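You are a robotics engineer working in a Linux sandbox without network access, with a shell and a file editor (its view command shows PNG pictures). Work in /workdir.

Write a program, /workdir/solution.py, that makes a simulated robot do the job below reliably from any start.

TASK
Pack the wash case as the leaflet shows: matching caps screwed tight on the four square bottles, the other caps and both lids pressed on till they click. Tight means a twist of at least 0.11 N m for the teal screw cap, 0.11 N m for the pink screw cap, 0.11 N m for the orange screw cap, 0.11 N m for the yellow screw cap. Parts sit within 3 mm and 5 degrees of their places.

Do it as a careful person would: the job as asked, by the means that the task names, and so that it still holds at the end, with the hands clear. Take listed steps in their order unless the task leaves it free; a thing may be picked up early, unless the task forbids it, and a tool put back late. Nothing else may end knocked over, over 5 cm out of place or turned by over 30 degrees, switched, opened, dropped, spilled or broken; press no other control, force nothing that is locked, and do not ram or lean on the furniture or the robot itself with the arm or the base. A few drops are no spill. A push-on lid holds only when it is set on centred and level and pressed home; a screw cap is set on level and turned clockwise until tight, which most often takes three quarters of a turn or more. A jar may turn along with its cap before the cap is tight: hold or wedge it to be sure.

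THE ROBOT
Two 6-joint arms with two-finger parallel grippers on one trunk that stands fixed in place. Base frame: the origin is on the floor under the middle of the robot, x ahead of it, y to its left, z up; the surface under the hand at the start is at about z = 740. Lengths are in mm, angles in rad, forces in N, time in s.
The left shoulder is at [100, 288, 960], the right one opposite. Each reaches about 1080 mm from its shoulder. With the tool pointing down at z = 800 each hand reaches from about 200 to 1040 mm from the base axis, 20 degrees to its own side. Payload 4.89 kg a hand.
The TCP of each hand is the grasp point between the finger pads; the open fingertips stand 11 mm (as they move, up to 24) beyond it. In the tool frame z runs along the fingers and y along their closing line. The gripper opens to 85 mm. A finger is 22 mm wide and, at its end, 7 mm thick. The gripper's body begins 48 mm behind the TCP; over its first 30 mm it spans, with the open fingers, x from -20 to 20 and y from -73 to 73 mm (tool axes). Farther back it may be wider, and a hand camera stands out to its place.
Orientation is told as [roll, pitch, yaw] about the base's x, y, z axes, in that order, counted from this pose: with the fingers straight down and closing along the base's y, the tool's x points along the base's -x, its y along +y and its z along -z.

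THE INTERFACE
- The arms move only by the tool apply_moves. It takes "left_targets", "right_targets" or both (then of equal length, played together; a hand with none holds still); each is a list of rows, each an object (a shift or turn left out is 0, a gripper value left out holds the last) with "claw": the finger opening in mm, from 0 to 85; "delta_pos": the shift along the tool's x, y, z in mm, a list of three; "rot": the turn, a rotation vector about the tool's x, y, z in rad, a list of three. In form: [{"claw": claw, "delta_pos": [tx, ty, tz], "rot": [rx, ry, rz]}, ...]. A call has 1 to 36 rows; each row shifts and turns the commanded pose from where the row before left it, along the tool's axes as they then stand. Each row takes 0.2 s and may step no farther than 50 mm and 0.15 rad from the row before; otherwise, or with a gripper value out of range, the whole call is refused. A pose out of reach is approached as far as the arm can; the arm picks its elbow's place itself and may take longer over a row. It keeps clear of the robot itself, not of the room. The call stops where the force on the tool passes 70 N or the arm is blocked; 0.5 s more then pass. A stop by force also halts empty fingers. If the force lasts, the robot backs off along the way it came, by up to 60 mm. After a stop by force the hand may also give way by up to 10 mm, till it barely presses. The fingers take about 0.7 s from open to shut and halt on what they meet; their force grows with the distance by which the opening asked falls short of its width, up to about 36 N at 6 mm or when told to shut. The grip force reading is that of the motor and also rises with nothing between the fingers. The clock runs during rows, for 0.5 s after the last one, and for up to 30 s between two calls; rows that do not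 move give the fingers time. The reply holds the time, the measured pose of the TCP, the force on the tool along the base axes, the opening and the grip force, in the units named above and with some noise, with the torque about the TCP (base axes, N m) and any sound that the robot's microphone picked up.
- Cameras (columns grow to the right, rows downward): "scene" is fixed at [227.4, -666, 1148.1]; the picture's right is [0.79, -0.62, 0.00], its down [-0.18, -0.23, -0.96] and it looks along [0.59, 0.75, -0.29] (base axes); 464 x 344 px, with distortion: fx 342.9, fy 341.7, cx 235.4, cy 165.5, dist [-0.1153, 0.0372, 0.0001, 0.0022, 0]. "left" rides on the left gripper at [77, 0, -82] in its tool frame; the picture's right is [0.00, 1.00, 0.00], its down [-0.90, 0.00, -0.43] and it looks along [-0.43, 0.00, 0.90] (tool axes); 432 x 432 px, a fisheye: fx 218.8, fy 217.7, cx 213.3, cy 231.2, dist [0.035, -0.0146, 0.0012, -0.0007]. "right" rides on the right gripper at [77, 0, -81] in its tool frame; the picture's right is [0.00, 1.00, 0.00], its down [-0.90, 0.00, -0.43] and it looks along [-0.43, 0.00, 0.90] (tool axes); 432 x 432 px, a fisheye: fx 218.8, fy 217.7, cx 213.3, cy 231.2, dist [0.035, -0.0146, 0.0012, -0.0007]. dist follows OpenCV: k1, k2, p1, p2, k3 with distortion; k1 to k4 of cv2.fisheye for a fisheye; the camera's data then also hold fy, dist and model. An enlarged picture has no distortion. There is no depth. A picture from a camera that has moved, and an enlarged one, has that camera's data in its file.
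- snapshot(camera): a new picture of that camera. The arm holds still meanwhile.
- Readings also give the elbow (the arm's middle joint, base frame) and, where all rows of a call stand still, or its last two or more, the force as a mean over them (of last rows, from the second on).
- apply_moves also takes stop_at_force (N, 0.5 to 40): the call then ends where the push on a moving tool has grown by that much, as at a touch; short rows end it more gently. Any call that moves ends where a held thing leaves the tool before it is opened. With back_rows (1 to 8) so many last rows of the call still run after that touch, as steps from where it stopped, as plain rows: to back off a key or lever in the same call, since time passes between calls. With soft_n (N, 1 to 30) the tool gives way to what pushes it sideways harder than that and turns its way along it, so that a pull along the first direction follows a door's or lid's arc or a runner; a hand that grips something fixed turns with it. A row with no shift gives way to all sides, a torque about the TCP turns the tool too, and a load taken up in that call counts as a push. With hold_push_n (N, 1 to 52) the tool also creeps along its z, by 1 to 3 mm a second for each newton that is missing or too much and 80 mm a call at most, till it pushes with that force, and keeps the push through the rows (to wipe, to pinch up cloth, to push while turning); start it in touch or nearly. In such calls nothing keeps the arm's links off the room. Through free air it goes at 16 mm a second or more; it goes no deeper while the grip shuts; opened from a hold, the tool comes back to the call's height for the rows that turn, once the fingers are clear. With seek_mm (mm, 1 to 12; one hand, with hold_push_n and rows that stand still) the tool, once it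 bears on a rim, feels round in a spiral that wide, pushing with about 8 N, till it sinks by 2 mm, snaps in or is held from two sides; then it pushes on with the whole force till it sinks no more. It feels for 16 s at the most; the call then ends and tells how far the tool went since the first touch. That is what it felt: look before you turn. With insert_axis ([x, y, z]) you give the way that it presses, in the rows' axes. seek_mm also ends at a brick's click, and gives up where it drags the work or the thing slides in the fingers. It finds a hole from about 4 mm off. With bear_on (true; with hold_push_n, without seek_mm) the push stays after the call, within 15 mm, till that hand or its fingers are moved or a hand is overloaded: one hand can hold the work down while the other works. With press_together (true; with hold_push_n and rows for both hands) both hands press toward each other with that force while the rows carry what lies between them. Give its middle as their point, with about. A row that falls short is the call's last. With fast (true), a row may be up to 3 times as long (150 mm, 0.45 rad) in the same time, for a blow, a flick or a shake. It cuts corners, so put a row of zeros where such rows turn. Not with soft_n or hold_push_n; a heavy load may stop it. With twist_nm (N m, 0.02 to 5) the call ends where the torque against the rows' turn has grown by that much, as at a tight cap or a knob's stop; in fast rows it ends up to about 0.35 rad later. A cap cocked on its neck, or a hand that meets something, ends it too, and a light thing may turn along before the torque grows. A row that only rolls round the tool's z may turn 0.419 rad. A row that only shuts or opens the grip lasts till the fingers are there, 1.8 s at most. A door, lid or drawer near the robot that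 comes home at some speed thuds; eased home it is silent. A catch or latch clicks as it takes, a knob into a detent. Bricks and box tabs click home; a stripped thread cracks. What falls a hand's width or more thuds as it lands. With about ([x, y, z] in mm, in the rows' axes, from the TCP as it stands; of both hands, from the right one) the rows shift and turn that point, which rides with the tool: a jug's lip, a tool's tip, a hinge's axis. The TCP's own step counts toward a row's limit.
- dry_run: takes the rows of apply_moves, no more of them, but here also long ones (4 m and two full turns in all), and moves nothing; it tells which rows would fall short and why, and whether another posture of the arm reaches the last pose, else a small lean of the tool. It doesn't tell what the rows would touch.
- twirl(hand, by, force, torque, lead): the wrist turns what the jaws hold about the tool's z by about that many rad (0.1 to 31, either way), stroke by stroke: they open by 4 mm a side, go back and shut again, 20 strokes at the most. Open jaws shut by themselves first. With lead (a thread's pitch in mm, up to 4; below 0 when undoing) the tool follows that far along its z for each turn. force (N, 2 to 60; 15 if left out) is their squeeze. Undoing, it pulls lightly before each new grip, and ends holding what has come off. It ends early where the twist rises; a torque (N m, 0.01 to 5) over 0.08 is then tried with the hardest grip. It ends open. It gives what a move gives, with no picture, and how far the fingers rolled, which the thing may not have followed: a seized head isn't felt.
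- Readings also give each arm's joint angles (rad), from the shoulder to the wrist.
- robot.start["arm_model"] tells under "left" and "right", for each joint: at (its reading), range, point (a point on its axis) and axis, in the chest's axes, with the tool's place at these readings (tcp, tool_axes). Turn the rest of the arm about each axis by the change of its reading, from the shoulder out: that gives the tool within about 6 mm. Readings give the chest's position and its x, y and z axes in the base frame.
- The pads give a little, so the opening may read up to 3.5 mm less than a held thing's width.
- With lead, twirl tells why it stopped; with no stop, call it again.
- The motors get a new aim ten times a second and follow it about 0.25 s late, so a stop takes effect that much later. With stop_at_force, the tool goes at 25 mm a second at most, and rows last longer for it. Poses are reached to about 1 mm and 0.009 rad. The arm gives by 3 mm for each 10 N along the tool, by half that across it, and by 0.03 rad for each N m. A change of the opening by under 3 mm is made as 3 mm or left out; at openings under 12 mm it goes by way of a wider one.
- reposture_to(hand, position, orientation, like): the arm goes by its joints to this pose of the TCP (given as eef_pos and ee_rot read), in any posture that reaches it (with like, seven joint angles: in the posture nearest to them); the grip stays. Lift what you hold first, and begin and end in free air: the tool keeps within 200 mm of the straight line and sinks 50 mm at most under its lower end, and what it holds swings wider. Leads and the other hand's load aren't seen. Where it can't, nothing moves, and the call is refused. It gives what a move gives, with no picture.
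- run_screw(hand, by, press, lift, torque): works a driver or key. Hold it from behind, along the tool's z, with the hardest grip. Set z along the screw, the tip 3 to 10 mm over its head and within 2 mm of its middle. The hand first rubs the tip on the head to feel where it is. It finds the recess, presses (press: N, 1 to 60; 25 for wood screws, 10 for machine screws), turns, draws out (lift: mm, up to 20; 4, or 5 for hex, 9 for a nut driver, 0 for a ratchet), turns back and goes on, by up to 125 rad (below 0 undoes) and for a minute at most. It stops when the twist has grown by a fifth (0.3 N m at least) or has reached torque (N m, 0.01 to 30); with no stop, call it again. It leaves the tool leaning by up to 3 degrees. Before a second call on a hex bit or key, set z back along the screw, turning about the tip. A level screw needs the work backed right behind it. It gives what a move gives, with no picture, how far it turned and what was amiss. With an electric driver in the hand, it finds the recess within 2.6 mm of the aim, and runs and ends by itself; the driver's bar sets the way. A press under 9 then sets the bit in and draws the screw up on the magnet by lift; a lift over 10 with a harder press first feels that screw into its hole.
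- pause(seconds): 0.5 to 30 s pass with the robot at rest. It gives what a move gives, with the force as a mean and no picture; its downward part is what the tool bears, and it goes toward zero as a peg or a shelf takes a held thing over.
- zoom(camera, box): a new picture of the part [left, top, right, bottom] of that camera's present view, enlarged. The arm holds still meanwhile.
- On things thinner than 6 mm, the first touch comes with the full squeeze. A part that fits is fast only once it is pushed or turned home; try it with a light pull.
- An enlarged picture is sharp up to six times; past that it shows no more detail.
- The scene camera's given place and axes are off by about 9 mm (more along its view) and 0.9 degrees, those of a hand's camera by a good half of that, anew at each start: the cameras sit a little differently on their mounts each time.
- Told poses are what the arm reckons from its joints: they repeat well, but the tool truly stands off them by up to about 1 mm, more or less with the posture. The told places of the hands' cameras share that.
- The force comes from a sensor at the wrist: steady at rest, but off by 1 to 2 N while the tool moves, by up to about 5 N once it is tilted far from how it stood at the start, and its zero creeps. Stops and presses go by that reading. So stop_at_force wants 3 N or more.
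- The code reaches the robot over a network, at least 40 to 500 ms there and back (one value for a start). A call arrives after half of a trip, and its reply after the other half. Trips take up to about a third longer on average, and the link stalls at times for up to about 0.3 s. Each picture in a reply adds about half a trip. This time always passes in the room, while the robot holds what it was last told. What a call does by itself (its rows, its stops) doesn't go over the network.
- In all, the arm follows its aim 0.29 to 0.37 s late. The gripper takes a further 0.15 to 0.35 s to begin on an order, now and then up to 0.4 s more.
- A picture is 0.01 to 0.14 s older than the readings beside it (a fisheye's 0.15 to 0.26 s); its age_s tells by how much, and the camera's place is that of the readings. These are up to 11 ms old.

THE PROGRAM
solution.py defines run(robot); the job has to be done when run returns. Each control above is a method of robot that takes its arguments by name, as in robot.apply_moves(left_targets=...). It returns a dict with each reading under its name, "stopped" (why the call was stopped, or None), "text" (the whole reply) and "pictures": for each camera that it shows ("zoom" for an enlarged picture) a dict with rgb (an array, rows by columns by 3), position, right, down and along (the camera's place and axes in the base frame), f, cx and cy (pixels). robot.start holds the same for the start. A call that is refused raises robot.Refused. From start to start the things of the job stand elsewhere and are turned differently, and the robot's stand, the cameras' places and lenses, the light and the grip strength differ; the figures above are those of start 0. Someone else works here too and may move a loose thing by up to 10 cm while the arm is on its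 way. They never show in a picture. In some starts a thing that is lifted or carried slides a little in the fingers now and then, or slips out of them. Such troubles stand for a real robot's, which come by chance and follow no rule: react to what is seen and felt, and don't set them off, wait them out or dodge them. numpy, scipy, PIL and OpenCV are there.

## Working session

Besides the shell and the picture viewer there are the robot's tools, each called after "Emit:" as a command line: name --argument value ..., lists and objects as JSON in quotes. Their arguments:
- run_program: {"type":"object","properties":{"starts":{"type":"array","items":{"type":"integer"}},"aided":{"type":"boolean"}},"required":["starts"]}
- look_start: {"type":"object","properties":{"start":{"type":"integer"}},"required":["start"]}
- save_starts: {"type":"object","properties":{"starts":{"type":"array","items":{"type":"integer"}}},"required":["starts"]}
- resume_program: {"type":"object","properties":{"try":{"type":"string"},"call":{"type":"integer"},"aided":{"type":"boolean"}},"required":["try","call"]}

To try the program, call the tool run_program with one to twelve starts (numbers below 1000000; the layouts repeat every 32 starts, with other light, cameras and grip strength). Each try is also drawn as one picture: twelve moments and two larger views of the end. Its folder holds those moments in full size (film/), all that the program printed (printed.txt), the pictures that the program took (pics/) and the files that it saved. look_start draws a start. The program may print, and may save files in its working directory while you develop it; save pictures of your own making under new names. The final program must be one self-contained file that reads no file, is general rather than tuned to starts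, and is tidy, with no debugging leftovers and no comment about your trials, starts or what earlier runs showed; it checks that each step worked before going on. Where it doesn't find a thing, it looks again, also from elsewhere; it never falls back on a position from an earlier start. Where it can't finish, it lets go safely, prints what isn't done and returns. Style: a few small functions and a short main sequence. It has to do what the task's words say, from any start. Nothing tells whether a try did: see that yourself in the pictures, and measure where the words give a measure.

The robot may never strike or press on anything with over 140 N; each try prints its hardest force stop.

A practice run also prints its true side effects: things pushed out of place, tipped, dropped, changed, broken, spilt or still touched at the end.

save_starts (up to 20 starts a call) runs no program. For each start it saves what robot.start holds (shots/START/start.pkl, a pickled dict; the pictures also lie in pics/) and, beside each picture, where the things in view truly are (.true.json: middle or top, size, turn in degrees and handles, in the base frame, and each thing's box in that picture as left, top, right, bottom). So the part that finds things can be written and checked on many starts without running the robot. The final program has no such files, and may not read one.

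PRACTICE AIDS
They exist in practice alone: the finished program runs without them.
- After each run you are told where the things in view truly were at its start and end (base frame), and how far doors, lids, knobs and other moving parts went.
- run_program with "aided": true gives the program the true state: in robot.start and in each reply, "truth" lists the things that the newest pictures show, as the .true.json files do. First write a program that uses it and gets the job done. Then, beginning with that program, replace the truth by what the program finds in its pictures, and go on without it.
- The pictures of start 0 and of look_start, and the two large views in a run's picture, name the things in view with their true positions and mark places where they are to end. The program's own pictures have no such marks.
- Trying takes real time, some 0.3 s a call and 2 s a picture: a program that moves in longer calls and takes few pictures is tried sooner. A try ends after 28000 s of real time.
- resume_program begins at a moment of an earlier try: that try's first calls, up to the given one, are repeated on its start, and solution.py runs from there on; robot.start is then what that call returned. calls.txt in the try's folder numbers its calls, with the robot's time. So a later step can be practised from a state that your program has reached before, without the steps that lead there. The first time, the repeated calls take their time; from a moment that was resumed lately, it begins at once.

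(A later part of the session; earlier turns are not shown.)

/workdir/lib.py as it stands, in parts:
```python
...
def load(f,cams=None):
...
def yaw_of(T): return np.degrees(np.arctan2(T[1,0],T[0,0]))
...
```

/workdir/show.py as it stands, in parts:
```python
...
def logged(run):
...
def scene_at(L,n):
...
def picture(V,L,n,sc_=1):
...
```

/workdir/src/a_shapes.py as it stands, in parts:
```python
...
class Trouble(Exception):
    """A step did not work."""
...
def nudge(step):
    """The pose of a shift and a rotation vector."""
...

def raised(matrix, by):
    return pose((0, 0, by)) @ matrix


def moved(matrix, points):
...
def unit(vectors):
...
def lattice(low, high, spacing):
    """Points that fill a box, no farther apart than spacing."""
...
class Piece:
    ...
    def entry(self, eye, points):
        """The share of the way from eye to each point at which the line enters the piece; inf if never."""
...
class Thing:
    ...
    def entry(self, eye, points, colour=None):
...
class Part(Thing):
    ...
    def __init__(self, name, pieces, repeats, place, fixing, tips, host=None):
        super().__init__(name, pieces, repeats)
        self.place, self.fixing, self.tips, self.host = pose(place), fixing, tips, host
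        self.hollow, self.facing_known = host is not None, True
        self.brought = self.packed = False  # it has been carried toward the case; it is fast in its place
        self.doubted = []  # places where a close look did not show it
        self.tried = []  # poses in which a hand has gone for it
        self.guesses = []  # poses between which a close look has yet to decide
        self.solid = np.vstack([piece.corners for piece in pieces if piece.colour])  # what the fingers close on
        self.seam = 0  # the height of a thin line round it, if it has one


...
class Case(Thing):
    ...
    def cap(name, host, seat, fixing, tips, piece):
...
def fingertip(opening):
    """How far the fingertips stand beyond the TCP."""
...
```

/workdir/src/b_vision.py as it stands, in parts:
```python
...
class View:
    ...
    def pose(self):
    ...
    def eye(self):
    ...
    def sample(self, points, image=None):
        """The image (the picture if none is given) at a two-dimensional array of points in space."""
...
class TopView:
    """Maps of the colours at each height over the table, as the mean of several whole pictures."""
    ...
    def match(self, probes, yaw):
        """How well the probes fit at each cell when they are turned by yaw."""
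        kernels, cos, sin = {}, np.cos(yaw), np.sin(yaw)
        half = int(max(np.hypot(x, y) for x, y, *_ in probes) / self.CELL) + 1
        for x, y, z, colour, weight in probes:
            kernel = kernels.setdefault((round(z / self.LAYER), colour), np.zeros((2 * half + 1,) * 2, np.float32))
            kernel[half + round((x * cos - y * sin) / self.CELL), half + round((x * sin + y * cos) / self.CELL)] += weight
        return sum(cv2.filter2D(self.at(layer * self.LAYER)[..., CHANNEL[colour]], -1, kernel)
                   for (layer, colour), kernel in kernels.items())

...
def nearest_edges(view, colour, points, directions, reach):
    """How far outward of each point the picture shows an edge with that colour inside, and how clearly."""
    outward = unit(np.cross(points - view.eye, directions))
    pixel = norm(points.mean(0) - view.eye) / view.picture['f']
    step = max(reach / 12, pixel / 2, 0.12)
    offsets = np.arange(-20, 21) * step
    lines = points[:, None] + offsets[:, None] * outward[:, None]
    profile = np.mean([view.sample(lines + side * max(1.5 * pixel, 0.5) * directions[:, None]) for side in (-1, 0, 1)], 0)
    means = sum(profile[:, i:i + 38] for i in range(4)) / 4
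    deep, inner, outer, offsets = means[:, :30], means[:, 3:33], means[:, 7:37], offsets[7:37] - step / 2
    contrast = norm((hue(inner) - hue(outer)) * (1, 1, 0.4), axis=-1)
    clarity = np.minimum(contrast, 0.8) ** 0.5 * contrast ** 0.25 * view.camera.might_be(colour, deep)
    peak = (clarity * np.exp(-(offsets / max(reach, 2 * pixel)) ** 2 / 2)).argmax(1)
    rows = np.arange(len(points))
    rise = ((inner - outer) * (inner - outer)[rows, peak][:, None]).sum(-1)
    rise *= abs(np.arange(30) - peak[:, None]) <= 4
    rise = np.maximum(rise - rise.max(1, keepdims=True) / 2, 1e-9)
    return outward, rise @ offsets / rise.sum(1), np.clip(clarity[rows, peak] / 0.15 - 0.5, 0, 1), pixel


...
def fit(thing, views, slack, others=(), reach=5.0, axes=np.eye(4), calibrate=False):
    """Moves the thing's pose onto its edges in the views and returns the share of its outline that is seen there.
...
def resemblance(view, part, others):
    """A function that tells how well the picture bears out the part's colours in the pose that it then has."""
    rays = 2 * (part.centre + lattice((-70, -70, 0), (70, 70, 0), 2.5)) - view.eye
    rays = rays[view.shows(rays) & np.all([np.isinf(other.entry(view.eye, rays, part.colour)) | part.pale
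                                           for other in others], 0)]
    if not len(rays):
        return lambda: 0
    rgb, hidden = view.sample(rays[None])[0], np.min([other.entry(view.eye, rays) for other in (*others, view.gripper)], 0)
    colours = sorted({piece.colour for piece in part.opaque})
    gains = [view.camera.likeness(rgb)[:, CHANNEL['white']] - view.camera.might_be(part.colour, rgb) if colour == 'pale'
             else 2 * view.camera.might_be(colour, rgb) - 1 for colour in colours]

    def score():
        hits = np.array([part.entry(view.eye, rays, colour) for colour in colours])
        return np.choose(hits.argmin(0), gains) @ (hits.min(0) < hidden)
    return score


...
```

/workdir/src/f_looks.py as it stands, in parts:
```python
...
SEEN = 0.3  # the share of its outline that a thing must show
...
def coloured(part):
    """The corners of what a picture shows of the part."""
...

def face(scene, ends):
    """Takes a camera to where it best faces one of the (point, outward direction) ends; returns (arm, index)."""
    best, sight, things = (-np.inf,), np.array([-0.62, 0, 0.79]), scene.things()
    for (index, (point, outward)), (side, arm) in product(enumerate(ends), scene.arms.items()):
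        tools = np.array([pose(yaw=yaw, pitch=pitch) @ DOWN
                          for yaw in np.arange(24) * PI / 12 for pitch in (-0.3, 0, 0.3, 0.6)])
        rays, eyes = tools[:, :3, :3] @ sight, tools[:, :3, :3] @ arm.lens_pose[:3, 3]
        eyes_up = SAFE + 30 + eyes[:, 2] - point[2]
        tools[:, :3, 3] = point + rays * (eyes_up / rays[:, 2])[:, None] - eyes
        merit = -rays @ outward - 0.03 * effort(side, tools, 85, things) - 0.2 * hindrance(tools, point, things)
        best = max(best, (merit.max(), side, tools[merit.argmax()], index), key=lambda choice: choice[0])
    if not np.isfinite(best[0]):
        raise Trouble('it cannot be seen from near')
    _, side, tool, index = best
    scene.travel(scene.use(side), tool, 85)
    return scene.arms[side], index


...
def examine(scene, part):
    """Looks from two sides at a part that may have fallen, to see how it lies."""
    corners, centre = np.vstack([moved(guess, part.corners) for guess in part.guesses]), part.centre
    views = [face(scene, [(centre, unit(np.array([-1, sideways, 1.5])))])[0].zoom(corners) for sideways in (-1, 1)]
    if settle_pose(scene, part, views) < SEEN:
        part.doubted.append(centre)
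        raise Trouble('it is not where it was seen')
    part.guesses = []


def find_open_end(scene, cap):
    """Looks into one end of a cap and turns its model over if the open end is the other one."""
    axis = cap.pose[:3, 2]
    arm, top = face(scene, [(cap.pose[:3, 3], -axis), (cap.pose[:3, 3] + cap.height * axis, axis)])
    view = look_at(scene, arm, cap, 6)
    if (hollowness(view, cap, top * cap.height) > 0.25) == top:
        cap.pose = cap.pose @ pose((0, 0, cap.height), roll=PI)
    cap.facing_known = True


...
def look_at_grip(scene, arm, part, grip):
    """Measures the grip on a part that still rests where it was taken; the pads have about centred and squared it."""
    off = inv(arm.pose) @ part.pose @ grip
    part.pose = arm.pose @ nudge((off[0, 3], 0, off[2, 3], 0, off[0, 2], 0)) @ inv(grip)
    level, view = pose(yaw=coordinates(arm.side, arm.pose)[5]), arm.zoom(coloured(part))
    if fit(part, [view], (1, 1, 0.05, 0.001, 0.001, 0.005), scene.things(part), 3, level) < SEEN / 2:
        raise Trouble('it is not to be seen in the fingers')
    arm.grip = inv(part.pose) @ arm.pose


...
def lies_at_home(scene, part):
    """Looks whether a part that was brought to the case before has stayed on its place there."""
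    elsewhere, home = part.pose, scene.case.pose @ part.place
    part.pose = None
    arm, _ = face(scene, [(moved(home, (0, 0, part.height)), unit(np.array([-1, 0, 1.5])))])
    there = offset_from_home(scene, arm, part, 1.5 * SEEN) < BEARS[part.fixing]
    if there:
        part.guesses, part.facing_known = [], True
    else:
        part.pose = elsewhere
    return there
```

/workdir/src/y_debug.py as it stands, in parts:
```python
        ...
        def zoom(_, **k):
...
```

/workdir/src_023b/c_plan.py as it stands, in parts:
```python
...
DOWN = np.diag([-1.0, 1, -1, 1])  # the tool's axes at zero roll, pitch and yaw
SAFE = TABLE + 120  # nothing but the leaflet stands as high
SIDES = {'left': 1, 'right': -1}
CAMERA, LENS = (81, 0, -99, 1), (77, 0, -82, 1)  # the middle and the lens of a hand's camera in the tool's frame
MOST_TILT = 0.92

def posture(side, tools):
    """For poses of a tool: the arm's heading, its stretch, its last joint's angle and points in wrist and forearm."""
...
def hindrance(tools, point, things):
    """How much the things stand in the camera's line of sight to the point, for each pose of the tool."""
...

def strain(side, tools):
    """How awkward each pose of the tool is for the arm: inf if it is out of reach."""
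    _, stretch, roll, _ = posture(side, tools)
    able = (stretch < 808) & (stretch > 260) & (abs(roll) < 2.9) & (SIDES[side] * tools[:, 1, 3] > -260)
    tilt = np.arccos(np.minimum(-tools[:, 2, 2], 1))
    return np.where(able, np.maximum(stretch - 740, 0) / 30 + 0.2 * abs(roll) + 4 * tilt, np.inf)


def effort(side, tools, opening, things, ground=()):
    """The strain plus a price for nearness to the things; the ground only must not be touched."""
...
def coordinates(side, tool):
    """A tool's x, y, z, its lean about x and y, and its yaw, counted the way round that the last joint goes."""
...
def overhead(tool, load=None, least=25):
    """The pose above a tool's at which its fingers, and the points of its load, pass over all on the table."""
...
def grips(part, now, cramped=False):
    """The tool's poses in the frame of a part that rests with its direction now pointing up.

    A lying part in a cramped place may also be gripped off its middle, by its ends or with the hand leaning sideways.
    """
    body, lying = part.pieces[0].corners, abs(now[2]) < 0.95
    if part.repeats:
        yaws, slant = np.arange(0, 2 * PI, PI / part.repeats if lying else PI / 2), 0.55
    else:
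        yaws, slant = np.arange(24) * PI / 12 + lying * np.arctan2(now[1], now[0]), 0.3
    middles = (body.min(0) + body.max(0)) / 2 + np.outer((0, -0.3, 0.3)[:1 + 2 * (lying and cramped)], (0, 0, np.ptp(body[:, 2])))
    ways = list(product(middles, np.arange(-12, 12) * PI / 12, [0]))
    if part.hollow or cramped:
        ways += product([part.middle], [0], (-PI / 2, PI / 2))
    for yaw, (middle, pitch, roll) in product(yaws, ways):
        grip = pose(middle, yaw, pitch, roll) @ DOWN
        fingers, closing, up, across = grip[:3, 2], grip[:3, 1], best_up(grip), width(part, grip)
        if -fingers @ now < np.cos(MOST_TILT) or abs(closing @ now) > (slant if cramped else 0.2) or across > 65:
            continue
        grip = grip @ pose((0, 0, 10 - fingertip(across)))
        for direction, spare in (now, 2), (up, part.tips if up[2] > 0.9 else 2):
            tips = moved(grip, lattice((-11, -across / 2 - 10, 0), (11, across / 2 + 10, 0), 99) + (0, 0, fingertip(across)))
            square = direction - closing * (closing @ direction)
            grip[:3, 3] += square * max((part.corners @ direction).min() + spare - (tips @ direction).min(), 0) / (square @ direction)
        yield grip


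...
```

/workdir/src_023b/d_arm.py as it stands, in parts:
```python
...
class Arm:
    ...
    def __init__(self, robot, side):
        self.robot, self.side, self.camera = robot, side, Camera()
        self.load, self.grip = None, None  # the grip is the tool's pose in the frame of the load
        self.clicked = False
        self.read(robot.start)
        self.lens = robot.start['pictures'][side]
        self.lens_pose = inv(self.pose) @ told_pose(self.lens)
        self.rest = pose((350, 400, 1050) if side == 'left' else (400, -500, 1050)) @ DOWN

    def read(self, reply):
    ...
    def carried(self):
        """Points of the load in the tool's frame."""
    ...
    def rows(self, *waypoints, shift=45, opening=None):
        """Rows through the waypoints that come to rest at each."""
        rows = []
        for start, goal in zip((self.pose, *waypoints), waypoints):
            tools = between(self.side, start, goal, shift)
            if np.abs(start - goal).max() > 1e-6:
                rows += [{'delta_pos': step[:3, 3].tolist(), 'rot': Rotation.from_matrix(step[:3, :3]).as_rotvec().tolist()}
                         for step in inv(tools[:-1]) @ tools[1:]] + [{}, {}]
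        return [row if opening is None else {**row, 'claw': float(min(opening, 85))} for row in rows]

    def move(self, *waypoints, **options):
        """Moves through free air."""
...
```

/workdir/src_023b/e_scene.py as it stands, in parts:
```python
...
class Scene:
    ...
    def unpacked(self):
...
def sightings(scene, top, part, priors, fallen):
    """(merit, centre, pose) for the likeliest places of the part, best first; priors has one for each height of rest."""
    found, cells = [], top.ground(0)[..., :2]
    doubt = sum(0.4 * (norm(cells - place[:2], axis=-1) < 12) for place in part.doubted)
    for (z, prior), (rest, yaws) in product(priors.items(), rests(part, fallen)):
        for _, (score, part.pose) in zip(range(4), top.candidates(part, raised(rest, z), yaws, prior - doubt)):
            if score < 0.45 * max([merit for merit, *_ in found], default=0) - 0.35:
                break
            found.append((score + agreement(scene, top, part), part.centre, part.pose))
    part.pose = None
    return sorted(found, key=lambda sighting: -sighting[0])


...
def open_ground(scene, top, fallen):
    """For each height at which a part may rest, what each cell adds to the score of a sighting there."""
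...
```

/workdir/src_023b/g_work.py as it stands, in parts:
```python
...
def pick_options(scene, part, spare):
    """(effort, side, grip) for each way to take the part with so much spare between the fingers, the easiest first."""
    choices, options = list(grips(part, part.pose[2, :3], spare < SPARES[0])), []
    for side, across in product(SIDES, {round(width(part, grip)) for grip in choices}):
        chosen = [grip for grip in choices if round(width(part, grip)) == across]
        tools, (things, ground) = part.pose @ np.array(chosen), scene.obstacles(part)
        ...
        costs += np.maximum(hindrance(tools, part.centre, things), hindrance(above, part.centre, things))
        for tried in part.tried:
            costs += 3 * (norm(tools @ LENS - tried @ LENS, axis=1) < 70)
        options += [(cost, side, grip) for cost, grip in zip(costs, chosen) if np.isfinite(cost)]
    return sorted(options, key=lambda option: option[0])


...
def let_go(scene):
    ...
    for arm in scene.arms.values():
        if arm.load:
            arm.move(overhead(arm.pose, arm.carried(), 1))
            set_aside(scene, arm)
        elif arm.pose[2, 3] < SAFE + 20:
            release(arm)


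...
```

View /workdir/v/a.png

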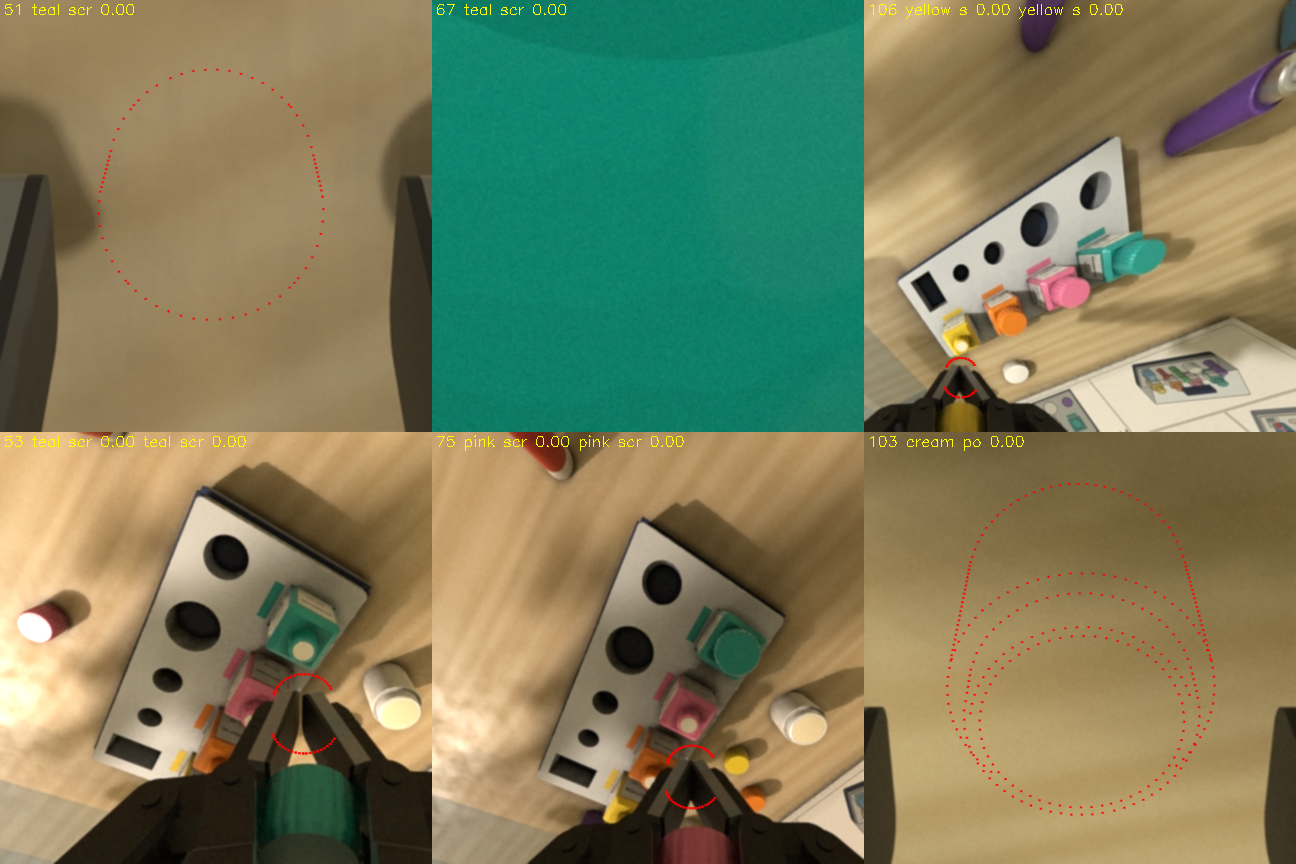

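```bash
cd /workdir && grep -h -A16 'TROUBLE.*in the fingers' runs/024_start135/log.txt | cut -c1-230; grep -h -A14 'TROUBLE yellow' runs/024_start133/log.txt | cut -c1-230; python3 - <<'E'
import pickle
L=pickle.load(open('runs/024_start135/log.pkl','rb'))
print([(n,L[n]['width']) for n in (51,52,53,54,55,73,74,75,76,77)])
E
```

```text
 245 !! TROUBLE teal screw cap it is not to be seen in the fingers
 245  - let_go
 247  - set_aside
 251    FIT look_in_hand teal screw cap #54 q=0.00 d [0. 0. 0.] deg [ 0. -0. -0.] at [720.6 290.3 870. ]
 251    FIT look_in_hand teal screw cap #54 q=0.00 d [0. 0. 0.] deg [ 0. -0. -0.] at [720.6 290.3 870. ]
 262 == survey
 293    FIT find_case wash case #58 q=0.84 d [ 2.63  2.21 -0.02] deg [ 0.   -0.   -1.41] at [658.6   2.2 753.9]
 295    FIT agreement cream pot #60 q=0.47 d [0.2  0.08 0.  ] deg [ 0. -0. -0.] at [778.2  84.2 761.8]
 295    mounts [array([-2.97, -4.17,  4.6 ,  6.18, -2.21,  0.08]), array([ 0.6 ,  3.11, -2.71, -5.64,  3.48,  2.31])]
 295    found [('teal screw cap', [724, 290, 749]), ('pink screw cap', [529, -41, 749]), ('orange screw cap', [828, -20, 749]), ('yellow screw cap', [774, 7, 749]), ('toothbrush', [802, 334, 785]), ('cream pot', [778, 84, 762]), (
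 295 == pack teal screw cap
 295  - choose_grip teal screw cap
 296    grip left 9 [-0.   0.  27.3] fingers [ 0.  0. -1.] yaw [0. 0. 0.] axis [ 0. -0.  1.]
 301    FIT look_at teal screw cap #65 q=0.71 d [ 0.8  -0.49 -0.  ] deg [ 0. -0. -0.] at [724.5 289.1 748.9]
 305    FIT look_at teal screw cap #66 q=0.64 d [ 0.1   0.05 -0.01] deg [ 0. -0. -0.] at [724.6 289.2 748.9]
 309    FIT look_at_grip teal screw cap #67 q=0.63 d [-0.13  0.85  0.  ] deg [-0. -0.  0.] at [724.4 290.8 748.9]
 316    FIT look_in_hand teal screw cap #68 q=0.96 d [-0.  0. -0.] deg [ 0. -0.  0.] at [676.3  93.  868.9]
--
 466 !! TROUBLE pink screw cap it is not to be seen in the fingers
 466  - let_go
 468  - set_aside
 472    FIT look_in_hand pink screw cap #76 q=0.00 d [ 0. -0. -0.] deg [ 0. -0. -0.] at [659.9 260.9 868.9]
 472    FIT look_in_hand pink screw cap #76 q=0.00 d [ 0. -0. -0.] deg [ 0. -0. -0.] at [659.9 260.9 868.9]
 484 == survey
 514    FIT find_case wash case #80 q=0.83 d [ 2.48 -1.5  -0.02] deg [ 0.   -0.   -1.38] at [658.5   2.5 753.9]
 515    FIT agreement pink screw cap #82 q=0.08 d [ 1.58 -0.65  0.  ] deg [-0.  0.  0.] at [661.6 259.4 748.9]
 515    FIT agreement cream pot #82 q=0.48 d [-0.28 -0.15  0.  ] deg [ 0. -0.  0.] at [777.9  84.  761.8]
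 516    mounts [array([-2.97, -4.17,  4.6 ,  6.18, -2.21,  0.08]), array([ 0.6 ,  3.11, -2.71, -5.64,  3.48,  2.31])]
 516    found [('pink screw cap', [681, 258, 753]), ('orange screw cap', [827, -20, 749]), ('yellow screw cap', [774, 7, 749]), ('toothbrush', [802, 334, 785]), ('cream pot', [778, 84, 762]), ('spray bottle', [512, 333, 777]), ('s
 516 == pack pink screw cap
 516  - examine pink screw cap
 530    EXAMINE pink screw cap #88 5 guesses q=0.99 [683.5  257.6  752.76] axis [-0.03  1.   -0.  ] up [ 1. -0. -0.] true None
 530  - find_open_end pink screw cap
 535    FIT look_at pink screw cap #89 q=0.97 d [-0.18  1.91  0.01] deg [ 0.   -0.   -0.64] at [683.3 259.5 752.8]
 535    hollow 0.0 0.07
 778 !! TROUBLE yellow screw cap it is not to be seen in the fingers
 778  - let_go
 779  - set_aside
 783    FIT look_in_hand yellow screw cap #107 q=0.00 d [-0. -0. -0.] deg [-0. -0. -0.] at [600.  -39.6 868.4]
 783    FIT look_in_hand yellow screw cap #107 q=0.00 d [-0. -0. -0.] deg [-0. -0. -0.] at [600.  -39.6 868.4]
 794 == survey
 823    FIT find_case wash case #111 q=0.83 d [-0.4   0.52 -0.02] deg [-0.   -0.   -0.47] at [763.6 -11.5 753.9]
 825    mounts [array([ 0.44, -4.89, -0.64,  1.51, -6.54, -5.09]), array([ -7.33,   3.54,   6.48, -11.7 ,   6.24,   4.72])]
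 825    found [('yellow screw cap', [599, -42, 749]), ('toothbrush', [868, 368, 785]), ('cream pot', [896, 490, 762]), ('spray bottle', [733, 187, 777]), ('soap case', [703, 280, 769]), ('lip balm', [741, 336, 771]), ('green tube 
 825 == pack yellow screw cap
 826  - choose_grip yellow screw cap
 826    grip right 9 [ 0.   0.  27.3] fingers [ 0.  0. -1.] yaw [ 0.   -0.    0.52] axis [-0. -0.  1.]
 833    FIT look_at yellow screw cap #118 q=0.94 d [-0.11  0.69  0.  ] deg [-0. -0. -0.] at [598.9 -41.3 748.9]
 838    FIT look_at yellow screw cap #119 q=0.92 d [0.24 0.09 0.01] deg [-0. -0.  0.] at [599.2 -41.2 748.9]
 842    FIT look_at_grip yellow screw cap #120 q=0.85 d [-0.06  0.45  0.  ] deg [-0.  0.  0.] at [598.7 -40.5 748.9]
[(51, 34.5), (52, 26.0), (53, 24.8), (54, 25.2), (55, 85.2), (73, 35.2), (74, 25.5), (75, 24.8), (76, 24.8), (77, 85.2)]
```

```bash
cd /workdir && grep -l 'search_case' runs/*/log.txt; grep -h 'TROUBLE' runs/024*/log.txt runs/022*/log.txt runs/018*/log.txt | sed -E 's/^ *[0-9]+ //' | sort | uniq -c | sort -rn | head -50; grep -h -B3 -A8 'search_case' runs/022*/log.txt runs/023*/log.txt| cut -c1-200 | head -60
```

```text
runs/017_start104/log.txt
     17 !! TROUBLE teal screw cap it is not where it was seen
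     12 !! TROUBLE cream pot it is not to be seen
      6 !! TROUBLE cream pot the right arm did not get there: out of reach
      6 !! TROUBLE cream pot it does not sit in its place
      5 !! TROUBLE shower gel bottle the part slipped out of the fingers
      5 !! TROUBLE purple spray cap it is not to be seen in the fingers
      5 !! TROUBLE conditioner bottle it is not where it was seen
      3 !! TROUBLE survey there is no clear way for the arm
      3 !! TROUBLE shower gel bottle it is not where it was seen
      3 !! TROUBLE green tube cap the part slipped out of the fingers
      3 !! TROUBLE cream pot it is not where it was seen
      2 !! TROUBLE white pot lid it does not sit in its place
      2 !! TROUBLE teal screw cap it is not to be seen in the fingers
      2 !! TROUBLE survey the left camera could not be calibrated
      2 !! TROUBLE soap case the part slipped out of the fingers
      2 !! TROUBLE lotion bottle the part slipped out of the fingers
      2 !! TROUBLE cream pot the part slipped out of the fingers
      1 !! TROUBLE yellow screw cap it is not where it was seen
      1 !! TROUBLE yellow screw cap it is not to be seen in the fingers
      1 !! TROUBLE yellow screw cap it does not get tight
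      1 !! TROUBLE white pot lid it does not click
      1 !! TROUBLE spray bottle the part slipped out of the fingers
      1 !! TROUBLE soap case there is no clear way for the arm
      1 !! TROUBLE shampoo bottle the part slipped out of the fingers
      1 !! TROUBLE purple spray cap the part slipped out of the fingers
      1 !! TROUBLE pink screw cap it is not where it was seen
      1 !! TROUBLE pink screw cap it is not to be seen in the fingers
      1 !! TROUBLE orange screw cap it is not where it was seen
      1 !! TROUBLE green tube cap it is not where it was seen
      1 !! TROUBLE conditioner bottle the part slipped out of the fingers
```

```bash
cd /workdir && grep -h -B8 -A12 'search_case' runs/017_start104/log.txt | cut -c1-200 | head -50; grep -n 'wash case' runs/022_start121/log.txt | cut -c1-150 | head -8;  grep -h -B12 'could not be calibrated' runs/0{18,22}*/log.txt | cut -c1-200 | head -60
```

```text
 649  - choose_grip orange screw cap
 649    grip left [-0.   -0.   27.32] fingers [ 0.  0. -1.] yaw [-0.52  0.   -0.  ]
 652    FIT look_at orange screw cap #73 q=0.75 d [ 0.42 -0.02 -0.  ] deg [ 0. -0.  0.] at [618.8  29.1 749. ]
 657    FIT look_at orange screw cap #74 q=0.81 d [ 0.08  0.2  -0.02] deg [-0. -0.  0.] at [618.9  29.3 749. ]
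 662    FIT look_at_grip orange screw cap #75 q=0.62 d [ 0.1  -0.01 -0.01] deg [-0. -0.  0.] at [618.5  28.4 749. ]
 672    FIT look_in_hand orange screw cap #76 q=1.00 d [ 0.  0. -0.] deg [-0. -0. -0.] at [767.5  40.3 869. ]
 672    FIT look_in_hand orange screw cap #76 q=1.00 d [-0.01  0.    0.68] deg [ 0.   -0.11 -0.  ] at [767.5  40.3 868.3]
 672    FIT look_at_case wash case #76 q=0.17 d [ 0.5   1.18 -0.  ] deg [ 0.   -0.   -0.24] at [737.8  71.  754.1]
 672  - search_case
 693    FIT find_case wash case #79 q=0.87 d [-0.15  1.82 -0.01] deg [ 0.   -0.    0.61] at [731.8  73.8 753.9]
 704    FIT look_in_hand orange screw cap #80 q=0.93 d [-0.  0. -0.] deg [-0.  0. -0.] at [757.8  38.6 867.9]
 704    FIT look_in_hand orange screw cap #80 q=0.83 d [-0.   -0.    0.75] deg [ 0.   -0.09  0.  ] at [757.8  38.6 867.2]
 704    FIT look_at_case wash case #80 q=0.88 d [-0.09  0.31 -0.  ] deg [-0.   -0.   -0.02] at [731.8  74.1 753.9]
 709    FIT look_in_hand orange screw cap #81 q=0.65 d [-0.  0. -0.] deg [ 0.  0. -0.] at [756.7  41.3 849.1]
 709    FIT look_in_hand orange screw cap #81 q=0.67 d [-0.01 -0.    0.41] deg [-0.   -0.31  0.  ] at [756.7  41.3 848.7]
 709    FIT look_at_case wash case #81 q=0.95 d [ 0.48 -0.26  0.01] deg [-0.01  0.    0.03] at [732.2  73.9 753.9]
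 718    insert>feel t=625.7 l [756.8  40.4 839.4] w 25.6 F [ 0.7 -0.1  0.2] Mz 0.03 | stopped in row 7 (left hand): the force on the tool changed by as much as was asked; the commanded pose now lies o
 810    _run_code>screw t=686.6 l [757.1  41.1 834.2] w 38.7 F [ 0.2 -0.1 -0.8] Mz 0.01 | fingers rolled: 12.584 strokes: 7 stopped: the twist at the wrist rose to the torque asked for
 813    screw>claw t=689.6 l [757.1  41.1 834.2] w 25.9 F [ 0.2  0.  -0.5] Mz 0.02 | 
 819    _run_code>screw t=692.6 l [756.9  40.9 834.2] w 25.9 F [ 0.  -0.1 -0.7] Mz 0.04 | stopped in row 11 (left hand): the torque grew by the amount asked; the commanded pose is now the measured one
 821    _run_code>screw t=694.1 l [756.9  40.8 834.2] w 25.9 F [ 0.  -0.3 -0.9] Mz 0.2 | 
5:  52    FIT find_case wash case #3 q=0.45 d [-2.21 -1.53 -0.08] deg [-0.    0.   -0.31] at [765.8 -17.5 753.9]
6:  91    FIT calibrate wash case #12 q=0.97 d [-0.39  7.23 -0.02] deg [-0.01  0.    0.46] at [765.4 -10.3 753.9]
7:  91    FIT calibrate wash case #15 q=0.50 d [-0.03  0.    0.  ] deg [ 0.   -0.    0.01] at [765.4 -10.3 753.9]
17: 146    FIT find_case wash case #19 q=0.48 d [-1.25  0.09 -0.06] deg [-0.01  0.   -0.95] at [710.7  24.1 753.9]
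18: 175    FIT calibrate wash case #28 q=0.98 d [-0.48  7.8  -0.02] deg [-0.01  0.    0.45] at [710.3  31.9 753.9]
19: 175    FIT calibrate wash case #31 q=0.97 d [ 0.08 -0.03  0.  ] deg [-0.02 -0.02 -0.07] at [710.3  31.9 753.9]
26: 206    FIT calibrate wash case #34 q=0.98 d [-0.46 -0.98 -0.01] deg [-0.01  0.01 -0.24] at [709.9  30.9 753.9]
27: 206    FIT calibrate wash case #37 q=0.97 d [0.09 0.04 0.01] deg [-0.01  0.02 -0.  ] at [710.   30.9 753.9]
   0 FORCE_TIPS False
   0  - let_go
   0 == survey
  42    FIT find_case wash case #3 q=0.71 d [ 0.5  -0.9   0.06] deg [ 0.    0.   -0.47] at [652.5   3.1 754. ]
  73    FIT calibrate wash case #12 q=0.97 d [ 2.18 -0.15  0.  ] deg [ 0.   -0.    0.06] at [654.7   2.9 754. ]
  73    FIT calibrate wash case #15 q=0.48 d [ 0.01 -0.01 -0.  ] deg [ 0.01 -0.01  0.01] at [654.7   2.9 754. ]
  73    view q=0.94
  73    view q=0.99
  73    view q=0.99
  73    view q=0.03
  73    view q=0.05
  73    view q=0.07
  73 !! TROUBLE survey the left camera could not be calibrated
--
   0 FORCE_TIPS False
   0  - let_go
   0 == survey
  52    FIT find_case wash case #3 q=0.45 d [-2.21 -1.53 -0.08] deg [-0.    0.   -0.31] at [765.8 -17.5 753.9]
  91    FIT calibrate wash case #12 q=0.97 d [-0.39  7.23 -0.02] deg [-0.01  0.    0.46] at [765.4 -10.3 753.9]
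  91    FIT calibrate wash case #15 q=0.50 d [-0.03  0.    0.  ] deg [ 0.   -0.    0.01] at [765.4 -10.3 753.9]
  91    view q=0.96
  91    view q=0.98
  91    view q=0.97
  91    view q=0.08
  91    view q=0.03
  91    view q=0.11
  91 !! TROUBLE survey the left camera could not be calibrated
```

```bash
cd /workdir && python3 - <<'E'
def sub(p,a,b):
    s=open(p).read(); assert s.count(a)==1,(p,a,s.count(a)); open(p,'w').write(s.replace(a,b))
sub('src/c_plan.py',"""SIDES = {'left': 1, 'right': -1}
""","""SIDES = {'left': 1, 'right': -1}
PARKED = {'left': (350, 400, 1050), 'right': (400, -500, 1050)}
""")
sub('src/c_plan.py','''    """How awkward each pose of the tool is for the arm: inf if it is out of reach."""
    _, stretch, roll, _ = posture(side, tools)
    able = (stretch < 808) & (stretch > 260) & (abs(roll) < 2.9) & (SIDES[side] * tools[:, 1, 3] > -260)
''','''    """How awkward each pose of the tool is for the arm: inf if it is out of reach or near the parked other arm."""
    _, stretch, roll, wrist = posture(side, tools)
    other = PARKED['left' if side == 'right' else 'right']
    apart = norm((np.hstack([tools[:, None, :3, 3], wrist[:, :7]]) - other)[..., :2], axis=2).min(1)
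    able = (stretch < 808) & (stretch > 260) & (abs(roll) < 2.9) & (SIDES[side] * tools[:, 1, 3] > -260) & (apart > 230)
''')
sub('src/d_arm.py',"pose((350, 400, 1050) if side == 'left' else (400, -500, 1050)) @ DOWN","pose(PARKED[side]) @ DOWN")
E
cat > t39.py <<'E'
from show import *
L=pickle.load(open('runs/024_start134/log.pkl','rb'))
n=next(i for i,e in enumerate(L) if i>113 and e['tag']=='cream pot') if 0 else 0
for i in range(112,120): print(i,L[i]['tag'],L[i]['hand'],L[i]['pose'][0].round())
sc,T=scene_at(L,115); p=T['cream pot']; print(p.centre)
import lib
class A:
    def __init__(s,side): s.side=side; s.lens_pose=pose(LENS[:3])
sc.arms={s:A(s) for s in SIDES}; sc.use=lambda s:sc.arms[s]
def tr(arm,tool,o):
    w=posture(arm.side,tool[None])[3][0]; print(arm.side,coordinates(arm.side,tool).round(2),norm((w-PARKED['left'])[:,:2],axis=1).round()[:7])
sc.travel=tr
for sw in (-1,1): face(sc,[(p.centre, unit(np.array([-1, sw, 1.5])))])
lib.PARKED['left']=(350,900,0)
for sw in (-1,1): face(sc,[(p.centre, unit(np.array([-1, sw, 1.5])))])
E
python3 t39.py
```

```text
112 survey left [800. 370. 949.]
113 survey left [560. 370. 950.]
114 cream pot right [317.  73. 891.]
115 survey right [ 560. -219.  951.]
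116 survey right [ 799. -221.  950.]
117 survey right [801. -20. 950.]
118 survey right [561. -18. 951.]
119 survey left [800. -21. 951.]
[433.178 190.721 761.75 ]
right [314.5   72.05 890.     0.21  -0.21   0.79] [393. 381. 370. 361. 435. 497. 499.]
left [370.95 252.95 890.     0.     0.    -0.79] [149. 149. 149. 149. 145. 169. 108.]
right [314.5   72.05 890.     0.21  -0.21   0.79] [887. 876. 866. 857. 926. 983. 994.]
right [271.06 234.16 890.    -0.08  -0.29  -0.26] [664. 664. 665. 666. 718. 787. 773.]
```

```bash
cd /workdir && python3 - <<'E'
def sub(p,a,b):
    s=open(p).read(); assert s.count(a)==1,(p,a,s.count(a)); open(p,'w').write(s.replace(a,b))
sub('src/c_plan.py',"(apart > 230)","(apart > 260)")
sub('src/c_plan.py','''def strain(side, tools):''','''def repetition(tools, tried):
    """A price for each of the tried poses that had the camera in about the same place, for each pose of the tool."""
    return sum(3 * (norm(tools @ LENS - pose @ LENS, axis=1) < 70) for pose in tried)


def strain(side, tools):'''.replace('pose @ LENS','earlier @ LENS').replace('for pose in tried','for earlier in tried'))
sub('src/g_work.py','''        for tried in part.tried:
            costs += 3 * (norm(tools @ LENS - tried @ LENS, axis=1) < 70)
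''','''        costs += repetition(tools, part.tried)
''')
sub('src/f_looks.py','''def face(scene, ends):
    """Takes a camera to where it best faces one of the (point, outward direction) ends; returns (arm, index)."""
    best, sight, things = (-np.inf,), np.array([-0.62, 0, 0.79]), scene.things()
''','''def face(scene, part, ends):
    """Takes a camera to where it best faces one of the part's (point, outward direction) ends; returns (arm, index)."""
    best, sight, things = (-np.inf,), np.array([-0.62, 0, 0.79]), scene.things()
''')
sub('src/f_looks.py','''        merit = -rays @ outward - 0.03 * effort(side, tools, 85, things) - 0.2 * hindrance(tools, point, things)
''','''        costs = effort(side, tools, 85, things) + repetition(tools, part.faced)
        merit = -rays @ outward - 0.03 * costs - 0.2 * hindrance(tools, point, things)
''')
sub('src/f_looks.py','''    _, side, tool, index = best
''','''    _, side, tool, index = best
    part.faced.append(tool)
''')
sub('src/f_looks.py',"face(scene, [(centre,","face(scene, part, [(centre,")
sub('src/f_looks.py',"face(scene, [(cap.pose","face(scene, cap, [(cap.pose")
sub('src/f_looks.py',"face(scene, [(moved(home","face(scene, part, [(moved(home")
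sub('src/a_shapes.py','''        self.tried = []  # poses in which a hand has gone for it
''','''        self.tried, self.faced = [], []  # poses in which a hand has gone for it, and has looked at it
''')
sub('src/f_looks.py','''    part.pose = arm.pose @ nudge((off[0, 3], 0, off[2, 3], 0, off[0, 2], 0)) @ inv(grip)
    level, view = pose(yaw=coordinates(arm.side, arm.pose)[5]), arm.zoom(coloured(part))
    if fit(part, [view], (1, 1, 0.05, 0.001, 0.001, 0.005), scene.things(part), 3, level) < SEEN / 2:
        raise Trouble('it is not to be seen in the fingers')
''','''    part.pose = reckoned = arm.pose @ nudge((off[0, 3], 0, off[2, 3], 0, off[0, 2], 0)) @ inv(grip)
    level, view = pose(yaw=coordinates(arm.side, arm.pose)[5]), arm.zoom(coloured(part))
    if fit(part, [view], (1, 1, 0.05, 0.001, 0.001, 0.005), scene.things(part), 3, level) < SEEN / 2:
        part.pose = reckoned  # a neighbour hides it; it is looked at again once it is lifted
''')
sub('src/g_work.py','''        if arm.load:
            arm.move(overhead(arm.pose, arm.carried(), 1))
''','''        if arm.load:
            arm.load.facing_known = not arm.load.hollow
            arm.move(overhead(arm.pose, arm.carried(), 1))
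''')
E
python3 t29.py 023_start119 12 13 2>&1 | tail -30; grep -n 'EXAMINE white\|== survey' runs/023_start119/log.txt | cut -c1-250
```

```text
314 12 1s
328 12 1s
2:   0 == survey
63: 217 == survey
198: 820 == survey
267:1079 == survey
280:1133 == survey
295:1191 == survey
331:1298 == survey
367:1408 == survey
382:1462 == survey
395:1509 == survey
409:1555 == survey
423:1602 == survey
440:1643 == survey
454:1680 == survey
468:1730 == survey
487:1803 == survey
549:2109 == survey
596:2334 == survey
655:2514 == survey
671:2567 == survey
685:2615    EXAMINE white pot lid #461 6 guesses q=0.32 [784.33  19.22 787.49] axis [-1.    0.06  0.  ] up [ 1. -0.  0.] true {'name': 'white pot lid', 'centre': [728.0, 161.0, 775.0], 'size': [40.0, 40.0, 15.0], 'yaw': 156.0, 'tilt': 180, 'foot_top_
690:2620 == survey
703:2665    EXAMINE white pot lid #478 6 guesses q=0.09 [771.6   32.13 787.49] axis [1.   0.08 0.  ] up [ 1. -0.  0.] true {'name': 'white pot lid', 'centre': [728.0, 161.0, 775.0], 'size': [40.0, 40.0, 15.0], 'yaw': 156.0, 'tilt': 180, 'foot_top_z':
706:2665 == survey
719:2714    EXAMINE white pot lid #494 8 guesses q=0.02 [778.37  31.75 787.5 ] axis [-0.99  0.17  0.  ] up [ 1. -0.  0.] true {'name': 'white pot lid', 'centre': [728.0, 161.0, 775.0], 'size': [40.0, 40.0, 15.0], 'yaw': 156.0, 'tilt': 180, 'foot_top_
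722:2714 == survey
739:2770 == survey
```

```bash
cd /workdir && cat > t40.py <<'E'
# later surveys of a run, by log index of the first picture after the survey
from show import *
run=sys.argv[1]; V,cams,L=logged(run)
tags=[e['tag'] for e in L]
ends=[i for i in range(1,len(L)) if tags[i-1]=='survey' and tags[i]!='survey']
print(ends)
for m in map(int,sys.argv[2:]):
    n=max(e for e in ends if e<=m); a=n
    while tags[a-1]=='survey' and a>n-12: a-=1
    S=[v for v in V[a:n] if v.picture.get('model')=='fisheye']
    sc,T=scene_at(L,n)
    for p in sc.parts: p.packed=p.pose is not None and norm(p.pose[:3,3]-(sc.case.pose@p.place)[:3,3])<3
    p=T[tags[n]]; p.pose=None; sc.parts[0].tried=[np.eye(4)]
    print(n,[q.name for q in sc.unpacked()],'case',sc.case.centre,yaw_of(sc.case.pose))
    top=TopView(S)
    for merit,c,P in sightings(sc,top,p,open_ground(sc,top,True),True)[:8]: print('   %.2f'%merit,c.round(),P[:3,2].round(1))
E
python3 t40.py 023_start119 461 478
```

```text
[24, 53, 115, 152, 168, 185, 211, 237, 252, 268, 283, 298, 314, 328, 342, 358, 387, 409, 443, 458, 475, 491, 507, 522]
458 ['soap case', 'lip balm', 'green tube cap', 'purple spray cap', 'clear lid'] case [732.021  88.834 753.938] -92.57891557710533Traceback (most recent call last):
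  File "/workdir/t40.py", line 16, in <module>
    for merit,c,P in sightings(sc,top,p,open_ground(sc,top,True),True)[:8]: print('   %.2f'%merit,c.round(),P[:3,2].round(1))
                                        ~~~~~~~~~~~^^^^^^^^^^^^^
  File "/workdir/src/e_scene.py", line 150, in open_ground
    foam = top.footprint([scene.case], 0) & ~top.footprint([part for part in scene.parts if part.packed], 4)
                                             ~~~~~~~~~~~~~^^^^^^^^^^^^^^^^^^^^^^^^^^^^^^^^^^^^^^^^^^^^^^^^^^
  File "/workdir/src/b_vision.py", line 184, in footprint
    spots = (moved(thing.pose, thing.corners)[:, 1::-1] - (self.ys[0], self.xs[0])) / self.CELL
             ~~~~~^^^^^^^^^^^^^^^^^^^^^^^^^^^
  File "/workdir/src/a_shapes.py", line 48, in moved
    return np.asarray(points, float) @ matrix[:3, :3].T + matrix[:3, 3]
                                       ~~~~~~^^^^^^^^
TypeError: 'NoneType' object is not subscriptable
```

```bash
cd /workdir && sed -i 's/p=T\[tags\[n\]\]; p.pose=None;/p=T[tags[n]]; p.pose=None; p.packed=False;/' t40.py && python3 t40.py 023_start119 461 478
```

```text
[24, 53, 115, 152, 168, 185, 211, 237, 252, 268, 283, 298, 314, 328, 342, 358, 387, 409, 443, 458, 475, 491, 507, 522]
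458 ['soap case', 'lip balm', 'green tube cap', 'white pot lid', 'purple spray cap', 'clear lid'] case [732.021  88.834 753.938] -92.57891557710533
   0.78 [725. 162. 775.] [-0.  0.  1.]
   0.58 [783.  20. 787.] [ 1.  -0.1 -0. ]
   0.56 [783.  16. 788.] [-1.   0.1  0. ]
   0.48 [783. -10. 787.] [1.  0.1 0. ]
   0.48 [783. -10. 787.] [-1.  -0.1 -0. ]
   0.41 [782. -10. 787.] [ 1. -0. -0.]
   0.37 [1098.  258.  747.] [-0.  0.  1.]
   0.36 [1100.  269.  760.] [ 0. -1.  0.]
475 ['soap case', 'lip balm', 'green tube cap', 'white pot lid', 'purple spray cap', 'clear lid'] case [731.919  88.706 753.941] -92.62371008052416
   0.74 [725. 162. 775.] [-0.  0.  1.]
   0.61 [784.  20. 787.] [-1.   0.1  0. ]
   0.61 [783.  21. 787.] [ 1.  -0.1 -0. ]
   0.52 [783. -10. 787.] [ 1. -0.  0.]
   0.50 [783. -10. 787.] [-1. -0. -0.]
   0.48 [1087.  268.  759.] [-0.  1. -0.]
   0.47 [783. -10. 787.] [-1. -0. -0.]
   0.46 [1087.  268.  759.] [ 0. -1.  0.]
```

```bash
cd /workdir && grep -n "raised(arm.pose, 10)" -r src_022/*.py src/*.py; grep -h 'left the tool' runs/024*/log.txt runs/022*/log.txt | cut -c1-200; awk 'length>120 {print FILENAME": "FNR": "length}' src/[a-g]_*.py
```

```text
src_022/g_work.py:235:        arm.move(raised(arm.pose, 10), overhead(arm.pose, arm.carried()))
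src/g_work.py:129:    arm.move(raised(arm.pose, 10), overhead(arm.pose, arm.carried()))
 794    travel>move t=776.9 l [642.1 118.8 914.3] w 0.0 F [ 0.6  0.3 -0.9] Mz 0.01 | heard: thud stopped in row 9 (left hand): the held thing left the tool; the commanded pose is now the measured one
 202    pick_up>move t=242.5 l [855.9 268.1 915.4] w 0.0 F [ 0.1  0.1 -0.8] Mz 0.01 | stopped in row 8 (left hand): the held thing left the tool; the commanded pose is now the measured one
 229    travel>move t=249.4 l [722.8 135.9 915.2] w 0.0 F [-0.1  0.1 -0.1] Mz -0.02 | heard: thud stopped in row 8 (left hand): the held thing left the tool; the commanded pose is now the measured one
 900    pick_up>move t=876.0 l [646.5 238.1 916.5] w 0.0 F [-0.2 -0.1 -0.2] Mz -0.02 | stopped in row 8 (left hand): the held thing left the tool; the commanded pose is now the measured one
 217    pick_up>move t=238.5 l [771.  436.5 917.4] w 0.0 F [-0.5 -0.1 -0.3] Mz -0.03 | stopped in row 8 (left hand): the held thing left the tool; the commanded pose is now the measured one
 996    travel>move t=956.8 l [824.2 305.3 884.1] w 26.4 F [ 0.8 -0.3 -0.1] Mz 0.03 | heard: thud stopped in row 6 (left hand): the held thing left the tool; the commanded pose is now the measured one
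1032    pick_up>move t=1044.5 l [719.  379.5 898.6] w 0.0 F [1.  0.4 0. ] Mz -0.03 | heard: thud stopped in row 8 (left hand): the held thing left the tool; the commanded pose is now the measured one
 227    travel>move t=207.3 l [738.2 164.3 916. ] w 0.0 F [ 0.3 -0.4  0.2] Mz 0.02 | heard: thud stopped in row 8 (left hand): the held thing left the tool; the commanded pose is now the measured one
1471    set_in>move t=1197.8 l [870.3 228.6 889.2] w 0.0 F [0.  0.1 1. ] Mz 0.0 | stopped in row 7 (left hand): the held thing left the tool; the commanded pose is now the measured one
 297    set_in>move t=272.6 r [470.5 116.5 915.7] w 0.0 F [ 1.6 -0.6  0.2] Mz 0.01 | heard: thud stopped in row 8 (right hand): the held thing left the tool; the commanded pose is now the measured one
1415    set_in>move t=1229.3 l [684.4 294.3 887.3] w 0.0 F [-1.1  0.8 -1.7] Mz -0.14 | stopped in row 8 (left hand): the held thing left the tool; the commanded pose is now the measured one
 248    set_in>move t=233.1 l [545.5 121.2 915.2] w 0.0 F [ 0.7 -0.9 -0.7] Mz -0.02 | stopped in row 7 (left hand): the held thing left the tool; the commanded pose is now the measured one
1215    set_in>move t=1085.4 l [1002.1  340.3  910.4] w 22.4 F [-1.4 -0.7  0.6] Mz 0.08 | heard: thud stopped in row 8 (left hand): the held thing left the tool; the commanded pose is now the measured
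 211    set_in>move t=192.3 l [765.3 190.1 916.4] w 0.0 F [0.  0.2 0.2] Mz 0.01 | stopped in row 8 (left hand): the held thing left the tool; the commanded pose is now the measured one
1121    set_in>move t=939.7 l [630.8 288.  916.6] w 0.0 F [-0.3  0.1  0.4] Mz -0.02 | heard: thud stopped in row 8 (left hand): the held thing left the tool; the commanded pose is now the measured one
 182    travel>move t=156.3 l [629.5 243.5 915.6] w 0.0 F [-0.4  0.  -0.6] Mz 0.01 | heard: thud stopped in row 13 (left hand): the held thing left the tool; the commanded pose is now the measured one
src/b_vision.py: 150: 122
src/b_vision.py: 231: 122
src/b_vision.py: 297: 123
src/c_plan.py: 173: 130
src/c_plan.py: 184: 125
src/c_plan.py: 186: 134
src/d_arm.py: 50: 124
src/e_scene.py: 114: 121
src/f_looks.py: 53: 121
src/f_looks.py: 90: 121
src/g_work.py: 185: 121
```

```bash
cd /workdir && python3 - <<'E'
def sub(p,a,b):
    s=open(p).read(); assert s.count(a)==1,(p,a,s.count(a)); open(p,'w').write(s.replace(a,b))
sub('src/g_work.py',"arm.move(raised(arm.pose, 10), overhead(arm.pose, arm.carried()))","arm.move(overhead(arm.pose, arm.carried()))")
sub('src/b_vision.py',"""            kernel[half + round((x * cos - y * sin) / self.CELL), half + round((x * sin + y * cos) / self.CELL)] += weight
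""","""            row, column = round((x * cos - y * sin) / self.CELL), round((x * sin + y * cos) / self.CELL)
            kernel[half + row, half + column] += weight
""")
sub('src/b_vision.py',"""    profile = np.mean([view.sample(lines + side * max(1.5 * pixel, 0.5) * directions[:, None]) for side in (-1, 0, 1)], 0)
""","""    aside = max(1.5 * pixel, 0.5) * directions[:, None]
    profile = np.mean([view.sample(lines + side * aside) for side in (-1, 0, 1)], 0)
""")
sub('src/b_vision.py',"""    rgb, hidden = view.sample(rays[None])[0], np.min([other.entry(view.eye, rays) for other in (*others, view.gripper)], 0)
    colours = sorted({piece.colour for piece in part.opaque})
""","""    hidden = np.min([other.entry(view.eye, rays) for other in (*others, view.gripper)], 0)
    rgb, colours = view.sample(rays[None])[0], sorted({piece.colour for piece in part.opaque})
""")
sub('src/c_plan.py',"""    middles = (body.min(0) + body.max(0)) / 2 + np.outer((0, -0.3, 0.3)[:1 + 2 * (lying and cramped)], (0, 0, np.ptp(body[:, 2])))
""","""    shares = (0, -0.3, 0.3) if lying and cramped else (0,)
    middles = (body.min(0) + body.max(0)) / 2 + np.outer(shares, (0, 0, np.ptp(body[:, 2])))
""")
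sub('src/c_plan.py',"""        for direction, spare in (now, 2), (up, part.tips if up[2] > 0.9 else 2):
            tips = moved(grip, lattice((-11, -across / 2 - 10, 0), (11, across / 2 + 10, 0), 99) + (0, 0, fingertip(across)))
            square = direction - closing * (closing @ direction)
            grip[:3, 3] += square * max((part.corners @ direction).min() + spare - (tips @ direction).min(), 0) / (square @ direction)
""","""        tips = list(product((-11, 11), (-across / 2 - 10, across / 2 + 10), [fingertip(across)]))
        for direction, spare in (now, 2), (up, part.tips if up[2] > 0.9 else 2):
            lacking = (part.corners @ direction).min() + spare - (moved(grip, tips) @ direction).min()
            square = direction - closing * (closing @ direction)
            grip[:3, 3] += square * max(lacking, 0) / (square @ direction)
""")
sub('src/d_arm.py',"""                rows += [{'delta_pos': step[:3, 3].tolist(), 'rot': Rotation.from_matrix(step[:3, :3]).as_rotvec().tolist()}
""","""                rows += [{'delta_pos': step[:3, 3].tolist(), 'rot': turn_of(step).tolist()}
""")
sub('src/a_shapes.py','''def raised(matrix, by):''','''def turn_of(matrix):
    """The rotation vector of a pose."""
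    return Rotation.from_matrix(matrix[:3, :3]).as_rotvec()


def raised(matrix, by):''')
sub('src/e_scene.py','''"""(merit, centre, pose) for the likeliest places of the part, best first; priors has one for each height of rest."""''','''"""(merit, centre, pose) for the likeliest places of the part, best first; priors go by height of rest."""''')
sub('src/f_looks.py','''"""Takes a camera to where it best faces one of the part's (point, outward direction) ends; returns (arm, index)."""''','''"""Takes a camera to where it best faces one of the (point, outward direction) ends; returns (arm, index)."""''') if 0 else None
E
awk 'length>120 {print FILENAME": "FNR": "$0}' src/[a-g]_*.py; python3 -m pyflakes --version; python3 -m flake8 --version; python3 -m pylint --version
```

```text
src/f_looks.py: 53:             marks.append((fit(part, [view], (1, 1, 1, *FIXED[3:]), others, 3), colour(), part.seam and seam(view, part)))
src/f_looks.py: 90:     views = [face(scene, part, [(centre, unit(np.array([-1, sideways, 1.5])))])[0].zoom(corners) for sideways in (-1, 1)]
src/g_work.py: 185:     """Lowers the load till it bears, at last feeling round for the way in; tells whether it got to within bears of z."""
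python3.13: No module named pyflakes
python3.13: No module named flake8
python3.13: No module named pylint
```

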